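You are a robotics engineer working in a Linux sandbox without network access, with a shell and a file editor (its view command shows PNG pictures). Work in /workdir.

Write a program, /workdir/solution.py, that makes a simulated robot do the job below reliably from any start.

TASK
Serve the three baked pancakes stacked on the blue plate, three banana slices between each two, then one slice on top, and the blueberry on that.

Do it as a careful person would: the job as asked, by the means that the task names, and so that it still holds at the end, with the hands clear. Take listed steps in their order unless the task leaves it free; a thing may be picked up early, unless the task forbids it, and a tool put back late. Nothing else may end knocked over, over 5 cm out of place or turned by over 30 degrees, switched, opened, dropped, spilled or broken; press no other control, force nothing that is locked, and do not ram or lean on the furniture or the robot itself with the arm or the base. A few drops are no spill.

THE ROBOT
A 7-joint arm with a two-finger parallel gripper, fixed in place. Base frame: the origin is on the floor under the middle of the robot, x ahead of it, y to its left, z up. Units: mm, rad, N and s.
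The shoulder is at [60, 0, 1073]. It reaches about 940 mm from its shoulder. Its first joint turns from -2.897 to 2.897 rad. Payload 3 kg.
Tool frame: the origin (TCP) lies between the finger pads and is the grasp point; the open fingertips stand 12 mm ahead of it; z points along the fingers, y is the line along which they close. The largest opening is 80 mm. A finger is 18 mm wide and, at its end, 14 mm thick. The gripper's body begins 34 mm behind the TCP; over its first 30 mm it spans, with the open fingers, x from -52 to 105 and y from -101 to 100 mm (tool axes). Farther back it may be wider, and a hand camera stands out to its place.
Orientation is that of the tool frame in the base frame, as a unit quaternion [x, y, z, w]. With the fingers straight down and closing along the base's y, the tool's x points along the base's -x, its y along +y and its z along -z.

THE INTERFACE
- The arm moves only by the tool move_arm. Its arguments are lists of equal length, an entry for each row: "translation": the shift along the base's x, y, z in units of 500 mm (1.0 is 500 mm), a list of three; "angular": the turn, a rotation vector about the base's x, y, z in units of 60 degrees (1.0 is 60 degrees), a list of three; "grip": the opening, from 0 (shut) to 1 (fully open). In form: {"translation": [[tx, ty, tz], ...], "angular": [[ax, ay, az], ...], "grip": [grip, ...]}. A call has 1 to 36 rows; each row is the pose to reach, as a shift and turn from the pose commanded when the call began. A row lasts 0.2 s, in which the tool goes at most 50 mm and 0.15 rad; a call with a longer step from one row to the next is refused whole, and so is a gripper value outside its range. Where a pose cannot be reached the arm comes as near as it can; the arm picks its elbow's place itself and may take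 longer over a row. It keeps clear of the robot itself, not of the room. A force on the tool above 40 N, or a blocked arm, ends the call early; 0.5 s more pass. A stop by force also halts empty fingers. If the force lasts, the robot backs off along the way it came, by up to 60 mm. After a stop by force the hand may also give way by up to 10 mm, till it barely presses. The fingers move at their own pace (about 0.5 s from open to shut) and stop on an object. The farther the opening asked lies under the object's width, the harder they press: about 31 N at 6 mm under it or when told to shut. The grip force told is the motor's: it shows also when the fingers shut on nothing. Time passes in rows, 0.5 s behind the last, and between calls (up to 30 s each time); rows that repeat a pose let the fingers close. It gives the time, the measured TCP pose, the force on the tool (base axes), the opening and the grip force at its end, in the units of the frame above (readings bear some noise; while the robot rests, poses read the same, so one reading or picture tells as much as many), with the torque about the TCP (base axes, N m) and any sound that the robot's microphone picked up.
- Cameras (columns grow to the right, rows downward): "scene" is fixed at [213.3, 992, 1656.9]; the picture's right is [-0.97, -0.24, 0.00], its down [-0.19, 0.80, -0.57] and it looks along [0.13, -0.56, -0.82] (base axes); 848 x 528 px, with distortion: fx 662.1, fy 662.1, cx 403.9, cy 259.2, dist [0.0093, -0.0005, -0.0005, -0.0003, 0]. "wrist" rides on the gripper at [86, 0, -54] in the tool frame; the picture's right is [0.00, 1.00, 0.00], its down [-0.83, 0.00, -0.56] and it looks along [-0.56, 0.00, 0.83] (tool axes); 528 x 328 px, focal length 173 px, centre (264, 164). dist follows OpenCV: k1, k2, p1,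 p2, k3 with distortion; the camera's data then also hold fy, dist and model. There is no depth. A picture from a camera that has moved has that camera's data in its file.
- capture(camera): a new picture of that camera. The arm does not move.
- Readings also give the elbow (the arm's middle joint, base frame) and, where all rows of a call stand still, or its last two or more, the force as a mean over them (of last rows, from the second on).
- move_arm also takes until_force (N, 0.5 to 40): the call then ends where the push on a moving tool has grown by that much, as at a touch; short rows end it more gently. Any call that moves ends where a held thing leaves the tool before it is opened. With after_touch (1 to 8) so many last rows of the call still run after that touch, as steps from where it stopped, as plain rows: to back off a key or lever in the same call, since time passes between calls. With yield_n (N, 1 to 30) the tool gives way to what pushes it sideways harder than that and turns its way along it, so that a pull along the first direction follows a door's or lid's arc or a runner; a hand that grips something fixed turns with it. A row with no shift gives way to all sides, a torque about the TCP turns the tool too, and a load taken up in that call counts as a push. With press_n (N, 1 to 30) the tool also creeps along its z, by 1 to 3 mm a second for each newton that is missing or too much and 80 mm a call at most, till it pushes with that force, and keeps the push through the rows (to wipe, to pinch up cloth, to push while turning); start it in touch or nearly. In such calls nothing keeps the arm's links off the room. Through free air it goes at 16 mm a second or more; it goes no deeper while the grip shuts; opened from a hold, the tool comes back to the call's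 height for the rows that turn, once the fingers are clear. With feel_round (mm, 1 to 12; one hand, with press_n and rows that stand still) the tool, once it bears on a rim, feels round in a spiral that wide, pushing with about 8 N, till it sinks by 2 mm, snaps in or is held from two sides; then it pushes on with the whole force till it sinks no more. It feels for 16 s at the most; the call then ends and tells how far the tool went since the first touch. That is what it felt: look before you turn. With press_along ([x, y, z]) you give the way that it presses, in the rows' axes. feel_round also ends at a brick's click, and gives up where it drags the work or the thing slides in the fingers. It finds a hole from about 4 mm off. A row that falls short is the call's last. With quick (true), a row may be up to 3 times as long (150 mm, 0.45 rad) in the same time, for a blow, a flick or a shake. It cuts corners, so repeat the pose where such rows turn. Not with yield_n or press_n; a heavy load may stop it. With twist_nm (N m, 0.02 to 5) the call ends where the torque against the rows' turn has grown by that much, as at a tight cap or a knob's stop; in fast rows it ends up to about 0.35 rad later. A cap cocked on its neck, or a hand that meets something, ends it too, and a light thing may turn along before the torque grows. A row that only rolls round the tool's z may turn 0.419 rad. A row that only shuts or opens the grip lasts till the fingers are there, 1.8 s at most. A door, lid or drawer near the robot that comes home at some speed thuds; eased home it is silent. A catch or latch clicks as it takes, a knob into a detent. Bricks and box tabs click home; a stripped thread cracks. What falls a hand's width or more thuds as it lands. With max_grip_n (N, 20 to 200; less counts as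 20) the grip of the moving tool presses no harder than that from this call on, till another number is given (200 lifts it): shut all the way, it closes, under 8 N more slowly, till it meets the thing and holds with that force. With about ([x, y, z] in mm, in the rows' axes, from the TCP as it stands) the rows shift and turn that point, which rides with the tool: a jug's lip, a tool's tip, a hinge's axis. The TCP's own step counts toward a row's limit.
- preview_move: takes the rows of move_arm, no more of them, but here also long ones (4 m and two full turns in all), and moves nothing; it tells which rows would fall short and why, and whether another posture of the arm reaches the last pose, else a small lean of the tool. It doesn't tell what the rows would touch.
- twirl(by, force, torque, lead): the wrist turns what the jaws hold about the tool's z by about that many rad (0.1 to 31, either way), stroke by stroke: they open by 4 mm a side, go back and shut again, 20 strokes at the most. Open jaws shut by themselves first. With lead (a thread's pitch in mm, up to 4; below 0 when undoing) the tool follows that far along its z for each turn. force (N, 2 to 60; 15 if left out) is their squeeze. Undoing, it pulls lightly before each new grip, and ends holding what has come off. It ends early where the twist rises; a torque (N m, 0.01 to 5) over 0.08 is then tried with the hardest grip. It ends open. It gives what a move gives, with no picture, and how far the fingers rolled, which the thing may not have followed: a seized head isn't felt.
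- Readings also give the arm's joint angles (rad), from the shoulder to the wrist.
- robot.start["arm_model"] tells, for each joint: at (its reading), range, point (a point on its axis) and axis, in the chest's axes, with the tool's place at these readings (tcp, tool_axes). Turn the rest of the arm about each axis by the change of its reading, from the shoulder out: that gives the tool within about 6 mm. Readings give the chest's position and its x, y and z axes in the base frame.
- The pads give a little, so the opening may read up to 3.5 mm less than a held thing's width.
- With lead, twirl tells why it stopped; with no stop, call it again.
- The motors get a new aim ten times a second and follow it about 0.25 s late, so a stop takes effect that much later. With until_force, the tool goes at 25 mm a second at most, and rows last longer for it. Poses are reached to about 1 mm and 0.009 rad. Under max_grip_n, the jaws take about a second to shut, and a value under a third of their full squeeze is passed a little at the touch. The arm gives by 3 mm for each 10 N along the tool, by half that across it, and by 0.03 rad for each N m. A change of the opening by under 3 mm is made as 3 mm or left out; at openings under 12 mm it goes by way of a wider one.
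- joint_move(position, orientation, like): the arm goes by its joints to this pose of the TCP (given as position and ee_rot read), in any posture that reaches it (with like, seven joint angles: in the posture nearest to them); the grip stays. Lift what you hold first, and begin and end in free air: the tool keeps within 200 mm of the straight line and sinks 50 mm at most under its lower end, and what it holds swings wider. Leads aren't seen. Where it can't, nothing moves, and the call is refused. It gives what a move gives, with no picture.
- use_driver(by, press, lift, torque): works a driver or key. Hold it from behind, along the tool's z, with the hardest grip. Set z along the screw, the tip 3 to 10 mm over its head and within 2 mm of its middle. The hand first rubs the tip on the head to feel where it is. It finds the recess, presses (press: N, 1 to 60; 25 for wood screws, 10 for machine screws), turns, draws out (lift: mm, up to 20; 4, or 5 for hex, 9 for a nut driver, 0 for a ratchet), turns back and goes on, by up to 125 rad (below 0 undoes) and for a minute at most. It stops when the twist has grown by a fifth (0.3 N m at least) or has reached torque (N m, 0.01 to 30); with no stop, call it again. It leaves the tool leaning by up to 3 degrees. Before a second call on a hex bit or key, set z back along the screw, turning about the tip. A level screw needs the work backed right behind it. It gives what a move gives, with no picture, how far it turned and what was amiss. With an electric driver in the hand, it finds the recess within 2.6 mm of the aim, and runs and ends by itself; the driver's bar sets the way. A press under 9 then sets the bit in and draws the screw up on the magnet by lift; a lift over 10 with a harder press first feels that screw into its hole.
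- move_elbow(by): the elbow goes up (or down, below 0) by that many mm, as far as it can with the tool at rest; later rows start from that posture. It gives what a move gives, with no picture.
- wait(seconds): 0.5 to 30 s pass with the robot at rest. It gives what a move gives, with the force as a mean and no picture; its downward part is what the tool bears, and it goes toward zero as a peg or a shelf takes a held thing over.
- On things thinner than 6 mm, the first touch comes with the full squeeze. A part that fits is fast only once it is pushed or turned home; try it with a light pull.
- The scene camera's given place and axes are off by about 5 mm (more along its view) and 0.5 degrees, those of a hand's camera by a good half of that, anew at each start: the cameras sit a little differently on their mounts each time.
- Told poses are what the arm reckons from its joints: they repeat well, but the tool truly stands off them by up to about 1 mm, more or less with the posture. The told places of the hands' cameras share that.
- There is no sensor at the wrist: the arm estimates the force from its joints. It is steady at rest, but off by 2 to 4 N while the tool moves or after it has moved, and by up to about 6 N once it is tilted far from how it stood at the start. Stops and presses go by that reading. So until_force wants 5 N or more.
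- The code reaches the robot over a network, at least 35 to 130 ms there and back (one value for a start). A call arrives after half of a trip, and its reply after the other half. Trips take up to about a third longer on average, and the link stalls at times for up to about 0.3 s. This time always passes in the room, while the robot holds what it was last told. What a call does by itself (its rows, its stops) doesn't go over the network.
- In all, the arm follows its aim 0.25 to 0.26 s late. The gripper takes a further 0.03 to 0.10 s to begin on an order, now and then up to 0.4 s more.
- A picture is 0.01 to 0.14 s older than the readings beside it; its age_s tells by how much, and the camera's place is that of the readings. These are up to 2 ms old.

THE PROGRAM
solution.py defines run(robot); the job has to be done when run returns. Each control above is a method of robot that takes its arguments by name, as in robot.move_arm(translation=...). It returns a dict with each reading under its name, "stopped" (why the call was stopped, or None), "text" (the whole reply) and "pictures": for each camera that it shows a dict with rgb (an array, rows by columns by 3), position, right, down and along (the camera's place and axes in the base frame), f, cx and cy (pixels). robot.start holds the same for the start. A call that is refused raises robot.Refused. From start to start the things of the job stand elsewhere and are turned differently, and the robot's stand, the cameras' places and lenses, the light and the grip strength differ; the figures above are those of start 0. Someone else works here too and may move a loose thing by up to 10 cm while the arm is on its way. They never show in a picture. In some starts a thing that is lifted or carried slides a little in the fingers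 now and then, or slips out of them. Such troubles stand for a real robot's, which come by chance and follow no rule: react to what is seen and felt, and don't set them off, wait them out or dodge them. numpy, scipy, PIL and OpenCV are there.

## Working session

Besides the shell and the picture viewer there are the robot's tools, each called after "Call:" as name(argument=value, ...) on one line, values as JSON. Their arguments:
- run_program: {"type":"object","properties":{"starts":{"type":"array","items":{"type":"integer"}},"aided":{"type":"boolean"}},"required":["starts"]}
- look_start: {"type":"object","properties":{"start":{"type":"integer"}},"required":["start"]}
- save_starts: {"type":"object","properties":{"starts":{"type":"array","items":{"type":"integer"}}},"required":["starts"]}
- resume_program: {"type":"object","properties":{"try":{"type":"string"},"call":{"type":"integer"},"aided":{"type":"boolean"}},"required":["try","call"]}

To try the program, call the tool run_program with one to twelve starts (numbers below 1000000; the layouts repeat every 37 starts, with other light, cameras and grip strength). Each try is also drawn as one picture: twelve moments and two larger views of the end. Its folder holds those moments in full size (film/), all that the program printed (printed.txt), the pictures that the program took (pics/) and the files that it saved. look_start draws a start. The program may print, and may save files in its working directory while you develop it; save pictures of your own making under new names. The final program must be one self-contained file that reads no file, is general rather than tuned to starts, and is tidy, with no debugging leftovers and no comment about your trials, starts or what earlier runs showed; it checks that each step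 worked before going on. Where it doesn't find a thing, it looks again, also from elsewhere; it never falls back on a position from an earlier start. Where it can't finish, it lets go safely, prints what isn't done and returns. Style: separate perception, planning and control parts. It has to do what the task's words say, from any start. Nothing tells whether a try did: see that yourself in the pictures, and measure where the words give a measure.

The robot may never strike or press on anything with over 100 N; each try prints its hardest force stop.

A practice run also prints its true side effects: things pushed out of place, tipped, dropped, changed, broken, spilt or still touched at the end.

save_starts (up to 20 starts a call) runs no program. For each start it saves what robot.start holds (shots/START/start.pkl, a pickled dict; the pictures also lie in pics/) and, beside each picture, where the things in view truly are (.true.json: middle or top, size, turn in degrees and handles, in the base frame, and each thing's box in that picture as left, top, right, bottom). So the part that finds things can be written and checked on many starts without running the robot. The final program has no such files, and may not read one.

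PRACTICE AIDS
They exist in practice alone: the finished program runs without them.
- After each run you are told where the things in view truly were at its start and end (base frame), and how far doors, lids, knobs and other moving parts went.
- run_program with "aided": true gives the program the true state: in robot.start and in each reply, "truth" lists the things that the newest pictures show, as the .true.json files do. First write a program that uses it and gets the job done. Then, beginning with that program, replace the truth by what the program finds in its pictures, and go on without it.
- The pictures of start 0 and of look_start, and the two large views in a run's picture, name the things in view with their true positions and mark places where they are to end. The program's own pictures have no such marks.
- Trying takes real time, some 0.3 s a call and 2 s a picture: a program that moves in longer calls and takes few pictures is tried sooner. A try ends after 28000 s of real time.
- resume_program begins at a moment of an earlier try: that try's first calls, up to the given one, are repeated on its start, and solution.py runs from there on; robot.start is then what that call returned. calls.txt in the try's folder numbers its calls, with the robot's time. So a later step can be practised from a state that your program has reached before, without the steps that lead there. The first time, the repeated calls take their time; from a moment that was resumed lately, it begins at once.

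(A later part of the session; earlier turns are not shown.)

View /workdir/runs/035_start47/film.png

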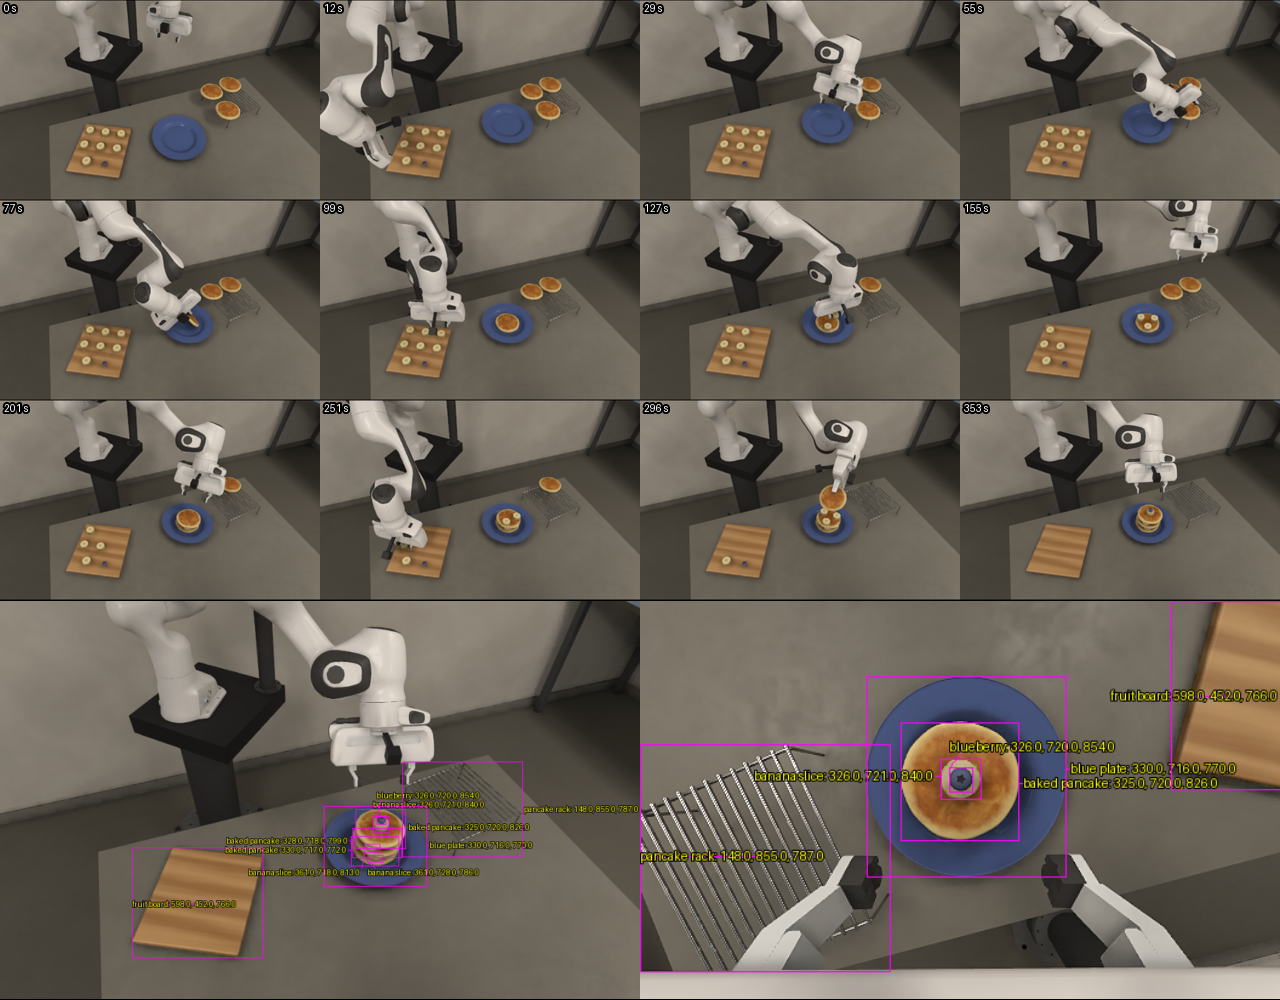

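```bash
cd /workdir; ls; ls dev src; wc -l src/*.py; cat src/a_base.py src/d_arm.py
```

```text
dev
pics
runs
shots
solution.py
src
start0
dev:
_res.py
a.png
aid1.py
b.png
b_see_v1.py
e1.py
e2.py
e3.py
ed.py
lib0.py
lib1.py
lib2.py
lib3.py
m.py
mk.sh
mounts.pkl
res.py
sheet.py
spy.py
src_035
t1.py
t10.py
t11.py
t12.py
t2.py
t3.py
t4.py
t5.py
t6.py
t7.py
t8.py
t9.py
v1.py
v2.py
v3.py
x1.py
x2.py

src:
a_base.py
b_see.py
c_plan.py
d_arm.py
e_job.py
  110 src/a_base.py
  353 src/b_see.py
  425 src/c_plan.py
  137 src/d_arm.py
  477 src/e_job.py
 1502 total
"""Stacks three pancakes on the blue plate, with banana slices between and a slice and a berry on top.

The parts: sizes and geometry, perception, planning, control, and the job that ties them together.
Lengths are in mm and angles in rad; places are in the robot's base frame unless said otherwise.
"""
from collections import namedtuple
from dataclasses import dataclass, field, replace
from itertools import product

import cv2
import numpy as np
from scipy.optimize import least_squares
from scipy.spatial.transform import Rotation

# ======================================================================================
# Sizes and geometry
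# ======================================================================================

DEG = np.pi / 180
UP = np.array([0.0, 0.0, 1.0])

TABLE_Z = 760.0
BOARD_Z = 772.0
RACK_Z = 815.0
RACK_HALF = np.array([88.0, 97.0])
WIRES, WIRE_GAP, WIRE_Z = 13, 170 / 12, 813.5
CROSS_BAR_Y, CROSS_BAR_Z = 94, 809.5
PLATE_R = 110.0
PLATE_FLOOR_Z, PLATE_RIM_Z = 766.0, 780.0
PLATE_PROFILE = ((66.0, 82.0, PLATE_R), (PLATE_FLOOR_Z, 777.0, PLATE_RIM_Z))    # radii, heights
PANCAKE_R, PANCAKE_H = 52.0, 12.0
RIM_R = PANCAKE_H / 2                   # a pancake's rim is half round
FLAT_R = PANCAKE_R - RIM_R
SLICE_R, SLICE_H = 15.8, 15.0
BERRY_R, BERRY_H = 8.6, 13.0

OPEN = 80.0
PAD_BACK, PAD_TIP, PAD_HALF = -3.5, 12.4, 9.0       # a finger pad's extent along the tool's z and x
PAD_LENGTH, FINGER_THICK = PAD_TIP - PAD_BACK, 14.0

Pose = namedtuple("Pose", "p R opening")
Rect = namedtuple("Rect", "xy yaw half")
Hold = namedtuple("Hold", "middle normal side opening")     # a held pancake, in the tool frame


def unit(v):
    return np.asarray(v, float) / np.linalg.norm(v)


def cross(a, b):
    return np.array([a[1] * b[2] - a[2] * b[1], a[2] * b[0] - a[0] * b[2], a[0] * b[1] - a[1] * b[0]])


def heading(azimuth):
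    return np.array([np.cos(azimuth), np.sin(azimuth), 0.0])


def azimuth_of(v):
    return np.arctan2(v[1], v[0])


def wrap(angle):
    return (angle + np.pi) % (2 * np.pi) - np.pi


def at_height(xy, z):
    return np.array([xy[0], xy[1], z], float)


def apart(a, b):
    """The distance between two places, seen from above."""
    return float(np.hypot(a[0] - b[0], a[1] - b[1]))


def rotation(vector):
    return cv2.Rodrigues(np.asarray(vector, float))[0]


def turn_between(first, second):
    return Rotation.from_matrix(second @ first.T).as_rotvec()


def dip(azimuth, angle):
    """The rotation that tips the level direction at this azimuth downward."""
    return rotation(heading(azimuth + np.pi / 2) * angle)


def shifted(pose, by):
    return pose._replace(p=pose.p + by)


def lattice(xs, ys, zs):
    return np.stack(np.meshgrid(xs, ys, zs), axis=-1).reshape(-1, 3).astype(float)


def ring(count):
    angles = np.arange(count) * 2 * np.pi / count
    return np.column_stack([np.cos(angles), np.sin(angles), np.zeros(count)])


def placed(points, pose):
    return points @ pose.R.T + pose.p


def outside(rect, points):
    """How far points lie outside a rectangle, seen from above; negative inside."""
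    c, s = np.cos(rect.yaw), np.sin(rect.yaw)
    over = np.abs((points[..., :2] - rect.xy) @ np.array([[c, -s], [s, c]])) - rect.half
    return np.linalg.norm(np.maximum(over, 0), axis=-1) + np.minimum(over.max(axis=-1), 0)


# ======================================================================================
# Control
# ======================================================================================

class Trouble(Exception):
    """A step did not go as planned."""


class Slipped(Trouble):
    """The robot reports that a held thing left the fingers."""


def between(first, second, t):
    return Pose(first.p + (second.p - first.p) * t, rotation(turn_between(first.R, second.R) * t) @ first.R,
                first.opening + (second.opening - first.opening) * t)


def rows_along(poses, step, turn):
    """Rows that lead smoothly from the first of these poses through the others, starting and ending slowly."""
    lengths = [max(np.linalg.norm(b.p - a.p) / step, np.linalg.norm(turn_between(a.R, b.R)) / turn, 1e-6)
               for a, b in zip(poses, poses[1:])]
    marks = np.r_[0, np.cumsum(lengths)]
    if marks[-1] < 1e-3 and poses[0].opening == poses[-1].opening:
        return []
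    t = np.linspace(0, 1, int(np.ceil(1.3 * marks[-1])) + 1)[1:]
    rows = []
    for mark in marks[-1] * (0.4 * t + 0.6 * t * t * (3 - 2 * t)):
        k = min(np.searchsorted(marks, mark) - 1, len(lengths) - 1)
        rows.append(between(poses[k], poses[k + 1], (mark - marks[k]) / lengths[k]))
    return rows


def turns_to(rows, start):
    """The rotation vectors from the start to each row, running on past half a turn."""
    turns = [np.zeros(3)]
    for row in rows:
        short = turn_between(start.R, row.R)
        long = short * (1 - 2 * np.pi / max(np.linalg.norm(short), 1e-9))
        turns.append(min((short, long), key=lambda turn: np.linalg.norm(turn - turns[-1])))
    return turns[1:]


class Arm:
    """Moves the tool through poses given in the base frame, and checks that it got there."""
    MOST_ROWS = 36

    def __init__(self, robot):
        self.robot = robot
        self.reading = robot.start
        self.pose = self.measured()

    def measured(self):
        return Pose(np.array(self.reading["position"], float), Rotation.from_quat(self.reading["ee_rot"]).as_matrix(),
                    self.reading["gripper_width"])

    def arguments(self, rows):
        return dict(translation=[((row.p - self.pose.p) / 500).tolist() for row in rows],
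                    angular=[(turn / (60 * DEG)).tolist() for turn in turns_to(rows, self.pose)],
                    grip=[float(np.clip(row.opening / OPEN, 0, 1)) for row in rows])

    def reaches(self, poses):
        """Whether the arm can go through these poses, one after the other."""
        picks = np.unique(np.linspace(0, len(poses) - 1, self.MOST_ROWS).round().astype(int))
        try:
            return "would fall short" not in self.robot.preview_move(**self.arguments([poses[k] for k in picks]))
        except self.robot.Refused:
            return False

    def run(self, rows, releasing=False):
        """One row each 0.2 s. While the jaws are meant to release a thing, its leaving them is no trouble."""
        while rows:
            part = rows[:self.MOST_ROWS]
            self.reading = self.robot.move_arm(**self.arguments(part))
            stop = self.reading["stopped"]
            if not stop and not any(key.startswith("out of reach") for key in self.reading):
                self.pose, rows = part[-1], rows[len(part):]
                continue
            now = self.measured()
            done = int(np.argmin([np.linalg.norm(row.p - now.p) + abs(row.opening - now.opening) for row in part]))
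            self.pose = now._replace(opening=part[done].opening)
            if not stop or "left the tool" not in stop:
                raise Trouble(stop or "a pose was out of reach")
            if not releasing:
                raise Slipped(stop)
            rows = rows[min(done + 1, len(part)):] or rows[-1:]

    def move(self, *poses, step=45.0, releasing=False):
        self.run(rows_along([self.pose, *poses], step, 0.14), releasing)

    def travel(self, legs, step=45.0, turn=0.14):
        """Goes along the legs, slowing down between them, and comes to rest."""
        rows, start = [], self.pose
        for leg in legs:
            rows += rows_along([start, *leg], step, turn)
            start = leg[-1]
        self.run(rows + [start] * 2)

    def raise_elbow(self):
        """The elbow sinks in long turns, which brings the wrist near to straight."""
        try:
            self.reading = self.robot.move_elbow(by=400)
        except self.robot.Refused:
            pass

    def open_to(self, opening):
        self.run([self.pose._replace(opening=opening)], releasing=True)

    def close_to(self, least):
        """Shuts the jaws to within a millimetre over this opening; they go by whole millimetres from where they are."""
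        now = self.reading["gripper_width"]
        self.open_to(now - np.floor(now - least) + 0.3)
        self.pose = self.pose._replace(opening=max(self.pose.opening, self.reading["gripper_width"]))


class Cameras:
    """Takes pictures and makes views of them."""

    def __init__(self, arm):
        self.arm = arm
        pictures, tool = arm.reading["pictures"], arm.measured()
        self.greys = {camera: grey_of(picture) for camera, picture in pictures.items()}
        self.offset = tool.R.T @ (pictures["wrist"]["position"] - tool.p)
        self.axes = tool.R.T @ axes_of(pictures["wrist"])
        self.mount_error = np.zeros(6)

    def picture(self, camera):
        return self.arm.robot.capture(camera=camera)["pictures"][camera]

    def scene(self):
        return View(self.picture("scene"), self.greys["scene"])

    def wrist(self):
        picture = self.picture("wrist")
        R = axes_of(picture) @ self.axes.T
        tool = Pose(picture["position"] - R @ self.offset, R, self.arm.reading["gripper_width"])
        return View(picture, self.greys["wrist"], tool).mounted(self.mount_error)
```

```bash
cd /workdir; cat src/e_job.py
```

```text
# ======================================================================================
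# The job
# ======================================================================================

PANCAKES = 3
MOST_TROUBLES = 14
WORK_AREA, WORK_REACH = np.array([400.0, 450.0, TABLE_Z]), 620.0
LOOKOUTS = [at_height(SHOULDER + 620 * heading(turn * DEG), TABLE_Z) for turn in (50, 15, 85)]
FRUIT_OPENINGS = {"slice": (42.0, 29.6), "berry": (30.0, 15.0)}     # round the piece, and holding it


class Observer:
    """Looks at the table and keeps the world up to date."""

    def __init__(self, arm):
        self.arm, self.cameras, self.world = arm, Cameras(arm), World()
        self.served = 0

    def look_down(self, target, distance, behind=0.0, spin=None):
        spin = to_polar(self.arm.pose)[3] if spin is None else bearing(target) + spin
        for pose in view_poses(target, distance, spin, behind)[:16]:
            legs = route(self.arm.pose, pose, self.world)
            if self.arm.reaches(sum(legs, [])):
                self.arm.travel(legs)
                self.arm.raise_elbow()
                return self.cameras.wrist()
        raise Trouble("the camera can't be brought over the place")

    def wide_views(self):
        """Views of the whole table: from the fixed camera, then also from the hand at several places."""
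        yield self.cameras.scene()
        for lookout in LOOKOUTS:
            yield self.look_down(lookout, 340, 60)
            yield self.cameras.scene()

    def roughly(self, name, spot):
        """What spot(view) gives in the first view of the whole table that shows the thing."""
        for view in self.wide_views():
            found = spot(view)
            if found:
                return found
        raise Trouble(f"no {name} found")

    def rough_plate(self):
        return self.roughly("plate", lambda view: candidates(view, PLATE, WORK_AREA + UP * PLATE.height, WORK_REACH))[0]

    def expect(self, kind, middle, tolerance, view=None):
        """The middle of a thing as the wrist camera sees it now; it has to be about where it is thought to be."""
        view = view or self.cameras.wrist()
        sighting = sight(view, kind, middle, max(tolerance + 1, 5), 2.0 if kind is PLATE else 0.01)
        if not convincing(sighting, 0.15 if kind is PLATE else 0.3, 0.4) or apart(sighting.middle, middle) > tolerance:
            raise Trouble(f"the {kind.name} is not where it was expected")
        return at_height(sighting.middle, middle[2])

    def off_stack(self, place):
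        return self.world.stack is None or apart(place, self.world.stack) > PANCAKE_R + 10

    def survey(self):
        """Finds the plate and the fruit, and from them how the wrist camera sits on its mount."""
        world = self.world
        self.cameras.mount_error = np.zeros(6)
        world.plate = self.rough_plate()
        world.board = self.roughly("board", lambda view: find_board(view, WORK_AREA, WORK_REACH))
        plate_view, plate = self.look_at_plate(height_doubt=6.0)
        around = at_height(world.board.xy, BOARD_Z + SLICE_H)
        views = [self.look_down(around, 170, 50, spin * DEG) for spin in (130, 240, 340)]
        error = mount_error(views, [find(view, SLICE, around, 170) for view in views], plate_view, plate)
        if error is None:
            raise Trouble("the views of the slices don't agree")
        self.cameras.mount_error = error
        self.note_fruit(self.look_down(around, 200, 50), around)

    def note_fruit(self, view, around, reach=190):
        """Takes the loose fruit within reach of a place to be what this view shows there."""
        world = self.world
        if world.board is None or outside(world.board, around) < 0:
            world.board = find_board(view, around) or world.board

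        def pieces(kind, known):
            seen = [middle for middle in find_loose(view, kind, around, reach, world.ground) if self.off_stack(middle)]
            unseen = [middle for middle in known if apart(middle, around) > reach - 20 or not self.off_stack(middle)
                      or share_of(view, "open", middle + ring(8) * kind.radius) < 0.99]
            return seen + [middle for middle in unseen if all(apart(middle, other) > SLICE_R for other in seen)]

        world.slices = pieces(SLICE, world.slices)
        world.berry = next(iter(pieces(BERRY, [] if world.berry is None else [world.berry])), None)

    def search_fruit(self, kind):
        """Looks all over the table for a loose piece of fruit."""
        def known():
            return self.world.slices if kind is SLICE else self.world.berry is not None

        self.look_for_fruit(at_height(self.world.board.xy, BOARD_Z) if self.world.board else WORK_AREA)
        for view in self.wide_views():
            for place in candidates(view, kind, at_height(WORK_AREA, TABLE_Z + kind.height), WORK_REACH, 0.4)[:4]:
                if not known() and self.off_stack(place) and apart(place, SHOULDER) < 900:
                    self.look_for_fruit(place)
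            if known():
                return
        raise Trouble(f"no {kind.name} found")

    def look_for_fruit(self, around):
        self.note_fruit(self.look_down(at_height(around, BOARD_Z), 220, 50), around)

    def look_at_rack(self):
        """Finds the rack and the pancakes that are still on it."""
        world = self.world

        def unserved(places):
            return [place for place in places if apart(place, world.plate) > PLATE_R]

        def anywhere(view):
            return unserved(candidates(view, PANCAKE, at_height(WORK_AREA, RACK_Z + RIM_R), WORK_REACH))

        for spin in (None, 330 * DEG, 150 * DEG, 240 * DEG):
            world.pancakes = world.pancakes or self.roughly("pancake", anywhere)
            around = np.mean(world.pancakes + ([at_height(world.rack.xy, RACK_Z)] if world.rack else []), axis=0)
            around = at_height(around, RACK_Z + RIM_R)
            view = self.look_down(around, 220, 30, spin)
            world.pancakes = unserved(find(view, PANCAKE, around, 260))
            rack = find_rack(view, around)
            world.rack = rack or world.rack
            if rack and len(world.pancakes) >= PANCAKES - self.served:
                if all(outside(rack, middle) < 0 and apart(middle, around) < 150 for middle in world.pancakes):
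                    return
        if not world.rack or not world.pancakes:
            raise Trouble("the rack with the pancakes was not found")

    def move_plate(self, middle):
        """Takes note that the plate stands here, with all that is on it."""
        world = self.world
        shift = at_height(middle - world.plate, 0.0)
        world.plate, world.layer = world.plate + shift, [top + shift for top in world.layer]
        world.stack = None if world.stack is None else world.stack + shift

    def look_at_plate(self, height_doubt=2.0):
        """A view from straight over the plate, and the plate's middle as it shows there."""
        world = self.world
        for _ in range(4):
            top = next_seat(world)
            view = self.look_down(top, 165)
            plates = find(view, PLATE, world.plate, 130, 0.5, height_doubt)
            self.move_plate(plates[0] if plates else self.rough_plate())
            if plates and apart(next_seat(world), top) < 20:
                return view, plates[0]
        raise Trouble("the plate was not found")

    def look_at_stack(self):
        """Sees where the top pancake lies, and the fruit on and beside it."""
        world, view = self.world, self.look_at_plate()[0]
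        if self.served:
            middles = find(view, PANCAKE, world.stack - UP * RIM_R, 45, share=0.45)
            if not middles:
                raise Trouble("the top pancake doesn't lie flat on the stack")
            world.stack = middles[0] + UP * RIM_R
            world.layer = find(view, SLICE, world.stack + UP * SLICE_H, PANCAKE_R)
            self.note_fruit(view, world.plate, PLATE_R + 20)
        return view


class Server(Observer):
    """Builds the stack step by step; after a trouble it puts back what it holds, looks again and goes on."""

    def __init__(self, robot):
        super().__init__(Arm(robot))
        self.seats = None           # for the slices on the top pancake, counted from its middle
        self.back_out = None        # how to get the hand empty and into free air from where it is
        self.lost_at = None         # where a piece of fruit was missed or lost
        self.crowned = False
        self.setbacks = 0           # since the last step that worked; each one leads to another way of trying

    def go(self, goal, load=None, **pace):
        self.arm.travel(route(self.arm.pose, goal, self.world, load), **pace)

    def carry(self, goal, load, check, **pace):
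        """Goes to the goal with a load; the check looks at the load on arrival, and whenever it seems to have slipped."""
        for _ in range(8):
            try:
                self.go(goal, load, **pace)
                return check(self.cameras.wrist())
            except Slipped:
                check(self.cameras.wrist())
        raise Trouble("the load keeps slipping")

    # ---- pancakes

    def next_pancake(self):
        """The pancake that is hardest to get, as the hand has most room while the plate is bare, and the ways to get it."""
        options = [(middle, grips(middle, self.world)) for middle in self.world.pancakes]
        options = [option for option in options if option[1]]
        if not options:
            raise Trouble("no pancake is within reach of a finger")
        return max(options, key=lambda option: option[1][0].cost)

    def reachable_grip(self, middle, ways):
        """The best grip that the arm can get to; after setbacks, one from another direction."""
        best = list({grip.azimuth: grip for grip in ways[::-1]}.values())
        best.sort(key=lambda grip: grip.cost)
        skipped = self.setbacks % min(len(best), 4)
        for grip in (best[skipped:] + best[:skipped])[:8]:
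            front, under, lifting = scoop(middle, grip)
            if self.arm.reaches(sum(route(self.arm.pose, shifted(front, UP * 60), self.world), []) + [front, under, lifting[-1]]):
                return grip
        return best[skipped]

    def follow_pancake(self, middle, way=np.zeros(3)):
        """Where a pancake on the rack lies now; it may have gone along this way."""
        seen = self.expect(PANCAKE, middle + way / 2, np.linalg.norm(way) / 2 + 5)
        self.world.pancakes = self.world.without(middle).pancakes + [seen]
        return seen

    def reach_under(self, middle, grip):
        """Slides a finger under a pancake's overhang and draws it out for a deep hold; gives where it is then, and the grip."""
        arm, world = self.arm, self.world
        self.go(shifted(scoop(middle, grip).front, UP * 60))
        arm.raise_elbow()
        from_above, middle = middle, self.follow_pancake(middle)
        world.rack = world.rack._replace(xy=world.rack.xy + (middle - from_above)[:2])
        front, under, _ = scoop(middle, grip)
        arm.move(front, step=25)
        self.expect(PANCAKE, middle, 4)
        self.back_out = lambda: arm.move(shifted(arm.pose, front.p - under.p), step=10)
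        arm.move(under, step=8)
        for _ in range(4):
            middle = self.follow_pancake(middle)
            way = draw_way(middle, grip, world.rack)
            if np.linalg.norm(way) > 2.5:
                start = arm.pose
                arm.travel([[shifted(start, by)] for by in (UP * DRAW_LIFT, UP * DRAW_LIFT + way, way)], step=4)
                middle = self.follow_pancake(middle, way)
            deeper = grips(middle, world, [grip.azimuth], to_draw=False)
            if not deeper:
                break
            grip = deeper[0]
            arm.move(scoop(middle, grip).under, step=6)
            if shortfall(grip) < 1.5 or (shortfall(grip) < 4 and np.linalg.norm(draw_way(middle, grip, world.rack)) <= 2.5):
                return middle, grip
        raise Trouble("the finger doesn't get far enough under the pancake")

    def take_pancake(self, middle, grip):
        """Tips a pancake up on the finger under it, shuts the jaws round it and lifts it; gives the hold."""
        arm = self.arm
        front, under, lifting = scoop(middle, grip)
        rising = lifting + [lifting[-1]._replace(opening=opening) for opening in np.linspace(OPEN, 18, 15)]

        def let_down():
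            arm.run(rising[::-1], releasing=True)
            arm.move(front, step=10)

        def put_back():
            self.go(shifted(wedged, UP * 35), held_points(hold), step=30, turn=0.1)
            arm.move(wedged, step=8, releasing=True)
            let_down()

        arm.run(rising, releasing=True)
        self.back_out = let_down
        hold = self.catch_up(grip)
        arm.close_to(WEDGE)
        wedged, hold = arm.pose, hold._replace(opening=arm.pose.opening)
        self.back_out, self.world = put_back, self.world.without(middle)
        arm.move(shifted(wedged, UP * 35), step=10, releasing=True)
        return self.check_hold(self.cameras.wrist(), hold)

    def catch_up(self, grip):
        """Follows a tipped pancake that has slid ahead on the wires, till it lies deep between the jaws; gives the hold."""
        wanted = expected_hold(grip)
        for last in (False, False, True):
            hold = see_hold(self.cameras.wrist(), wanted)
            if hold is None:
                break
            slid = hold.middle[2] - wanted.middle[2]
            if hold.middle[2] < (38.5 if last or slid < 2 else 34):
                return hold
            if not last:
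                self.arm.move(shifted(self.arm.pose, heading(grip.azimuth) * slid / np.cos(grip.pitch)), step=3, releasing=True)
        raise Trouble("the pancake doesn't lie deep enough between the jaws")

    def check_hold(self, view, hold):
        hold = see_hold(view, hold)
        if hold is None:
            self.back_out = None
            raise Trouble("the pancake is not in the jaws")
        return hold

    def follow_plate(self, view):
        """Whether the plate has been moved; if so, takes note of where it is now."""
        try:
            self.expect(PLATE, self.world.plate, 5, view)
            return False
        except Trouble:
            for other in (view, self.cameras.scene()):
                for guess in candidates(other, PLATE, self.world.plate, 130, 0.35):
                    sighting = sight(view, PLATE, guess, 20, 1.0)
                    if convincing(sighting, 0.2):
                        self.move_plate(sighting.middle)
                        return True
            raise

    def lay_pancake(self, hold):
        arm = self.arm
        for _ in range(4):
            azimuths = lay_azimuths(hold, self.world)
            if not azimuths:
                raise Trouble("the hand has no room to lay the pancake down")
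            for height, pace in ((60, 30), (0, 15)):
                plan = laying(hold, azimuths[0], self.world)
                view, hold = self.carry(shifted(plan.above, UP * height), held_points(hold),
                                        lambda view: (view, self.check_hold(view, hold)), step=pace, turn=0.1)
                if self.follow_plate(view) or laying(hold, azimuths[0], self.world) is None:
                    break
            else:
                break
        else:
            raise Trouble("the plate doesn't stay in its place")
        plan = laying(hold, azimuths[0], self.world)
        arm.move(plan.above, step=10, releasing=True)
        arm.move(plan.touch, step=5, releasing=True)
        self.back_out = lambda: arm.move(*plan.leaving, step=10, releasing=True)
        self.world.stack, self.world.layer = next_seat(self.world) + UP * PANCAKE_H, []
        self.served, self.seats = self.served + 1, None
        arm.run(plan.lowering, releasing=True)
        arm.run(plan.leaving[:-1], releasing=True)
        self.back_out = None
        arm.move(plan.leaving[-1], step=25, releasing=True)

    def serve_pancake(self):
        self.look_at_rack()
        middle, ways = self.next_pancake()
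        self.lay_pancake(self.take_pancake(*self.reach_under(middle, self.reachable_grip(middle, ways))))

    # ---- fruit

    def move_fruit(self, kind, middle, seat):
        """Takes a piece of fruit and sets it down with its underside on the seat."""
        arm, rest = self.arm, self.world.without(middle)
        wide, shut = FRUIT_OPENINGS[kind.name]
        self.lost_at = middle
        grip = fruit_grip(middle - UP * kind.height, seat, wide, rest, (-25 - self.setbacks % 3 * 75) * DEG)
        if grip is None:
            raise Trouble(f"the hand has no room at the {kind.name}")
        lean, take_spin, put_spin = grip
        self.go(shifted(fruit_pose(middle - UP * kind.height, lean, take_spin, wide), UP * 60))
        middle = self.expect(kind, middle, 6)
        take = fruit_pose(middle - UP * kind.height, lean, take_spin, wide)
        arm.move(shifted(take, UP * 22), step=25)
        self.expect(kind, middle, 3.5)
        arm.move(take, step=10)
        self.expect(kind, middle, 3.5)
        arm.close_to(shut)
        held = take.R.T @ (middle - take.p)
        load = held + ring(8) * kind.radius + [0, 0, kind.height]

        def set_down(pose):
            arm.move(shifted(pose, UP * 0.5)._replace(opening=arm.pose.opening), step=8, releasing=True)
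            self.back_out = None
            arm.open_to(wide - 2)
            arm.move(shifted(arm.pose, UP * 30), step=20, releasing=True)

        def put_back():
            self.go(shifted(take, UP * 25)._replace(opening=arm.pose.opening), load)
            set_down(take)

        def check(view):
            if not any(shows_at(view, kind, placed(held, view.tool) - UP * sunk) for sunk in (1, 6)):
                self.back_out, self.lost_at = None, view.tool.p
                raise Trouble(f"the {kind.name} is not in the jaws")
            return view

        self.back_out, self.world = put_back, rest
        self.carry(shifted(arm.pose, UP * 25), load, check, step=15)
        put = fruit_pose(seat, lean, put_spin, arm.pose.opening)
        self.expect(PLATE, self.world.plate, 5, self.carry(shifted(put, UP * 25), load, check, step=40))
        set_down(put)
        self.lost_at = None

    def free_seats(self):
        """The seats on the top pancake that still want a slice, and the slices on it that are on no seat."""
        world = self.world
        if self.seats is None and self.served == PANCAKES:
            self.seats = [np.zeros(3)]
        elif self.seats is None:
            self.seats = slice_seats(expected_hold(self.next_grip()), world)
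        seats = [world.stack + offset for offset in self.seats]
        return ([seat for seat in seats if all(apart(seat, top) > 7 for top in world.layer)],
                [top for top in world.layer if all(apart(seat, top) > 7 for seat in seats)])

    def next_grip(self):
        """How the next pancake is likely to be gripped."""
        try:
            return self.next_pancake()[1][0]._replace(ahead=36.0, aside=0.0)
        except Trouble:
            return Grip(0.0, 0.0, -1, 36.0, 0.0, 0.0)

    def serve_slice(self):
        seats, strays = self.free_seats()
        if strays:
            top, seat = min(product(strays, seats), key=lambda pair: apart(*pair))
        else:
            if not self.world.slices:
                self.search_fruit(SLICE)
            slices = sorted(self.world.slices, key=lambda top: apart(top, self.world.plate))
            top, seat = slices[self.setbacks // 2 % len(slices)], seats[0]
        self.move_fruit(SLICE, top, seat)

    def serve_berry(self):
        if self.world.berry is None:
            self.search_fruit(BERRY)
        self.move_fruit(BERRY, self.world.berry, self.world.layer[0])
        self.world.berry = self.world.layer[0] + UP * BERRY.height

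    def look_at_stack(self):
        view = super().look_at_stack()
        world = self.world
        if self.served == PANCAKES:
            berries = find(view, BERRY, world.stack + UP * (SLICE_H + BERRY.height), PANCAKE_R)
            if berries and not world.layer:
                sighting = sight(view, SLICE, at_height(berries[0], world.stack[2] + SLICE_H))
                world.layer = [sighting.middle] if convincing(sighting) else []
            self.crowned = bool(berries and world.layer and apart(berries[0], world.layer[0]) < 7)
            if berries:
                world.berry = berries[0] if self.crowned else find(view, BERRY, berries[0] - UP * SLICE_H, 15)[0]
            elif world.berry is not None and not self.off_stack(world.berry):
                world.berry = None

    # ---- the whole

    def next_step(self):
        """What is to be done next; None when all is done."""
        if self.served and self.free_seats()[0]:
            return self.serve_slice
        if self.served < PANCAKES:
            return self.serve_pancake
        return None if self.crowned else self.serve_berry

    def free_hand(self):
        """Puts back what the hand holds and lifts it clear."""
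        back_out, self.back_out = self.back_out, None
        try:
            if back_out:
                back_out()
            self.arm.move(shifted(self.arm.pose, UP * 45), step=20, releasing=True)
        except (Trouble, self.arm.robot.Refused) as trouble:
            print(f"While backing out: {trouble}.")

    def work(self):
        """Whether the stack is complete at the end."""
        troubles, surveyed = 0, False
        while troubles < MOST_TROUBLES:
            try:
                if not surveyed:
                    self.survey()
                    surveyed = True
                if self.lost_at is not None:
                    place, self.lost_at = self.lost_at, None
                    self.look_for_fruit(place)
                self.look_at_stack()
                step = self.next_step()
                if step is None:
                    return True
                step()
                self.setbacks = 0
            except (Trouble, self.arm.robot.Refused) as trouble:
                troubles, self.setbacks = troubles + 1, self.setbacks + 1
                print(f"At {self.arm.reading['time_s']:.0f} s: {trouble}. Looking again.")
                self.free_hand()
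        return False


def run(robot):
    server = Server(robot)
    if server.work():
        print("Done: three pancakes, three slices between each two, and a slice and the berry on top.")
    else:
        print(f"Not done: {server.served} of {PANCAKES} pancakes are on the plate, "
              f"with {len(server.world.layer)} slices on the top one and no berry on them.")
```

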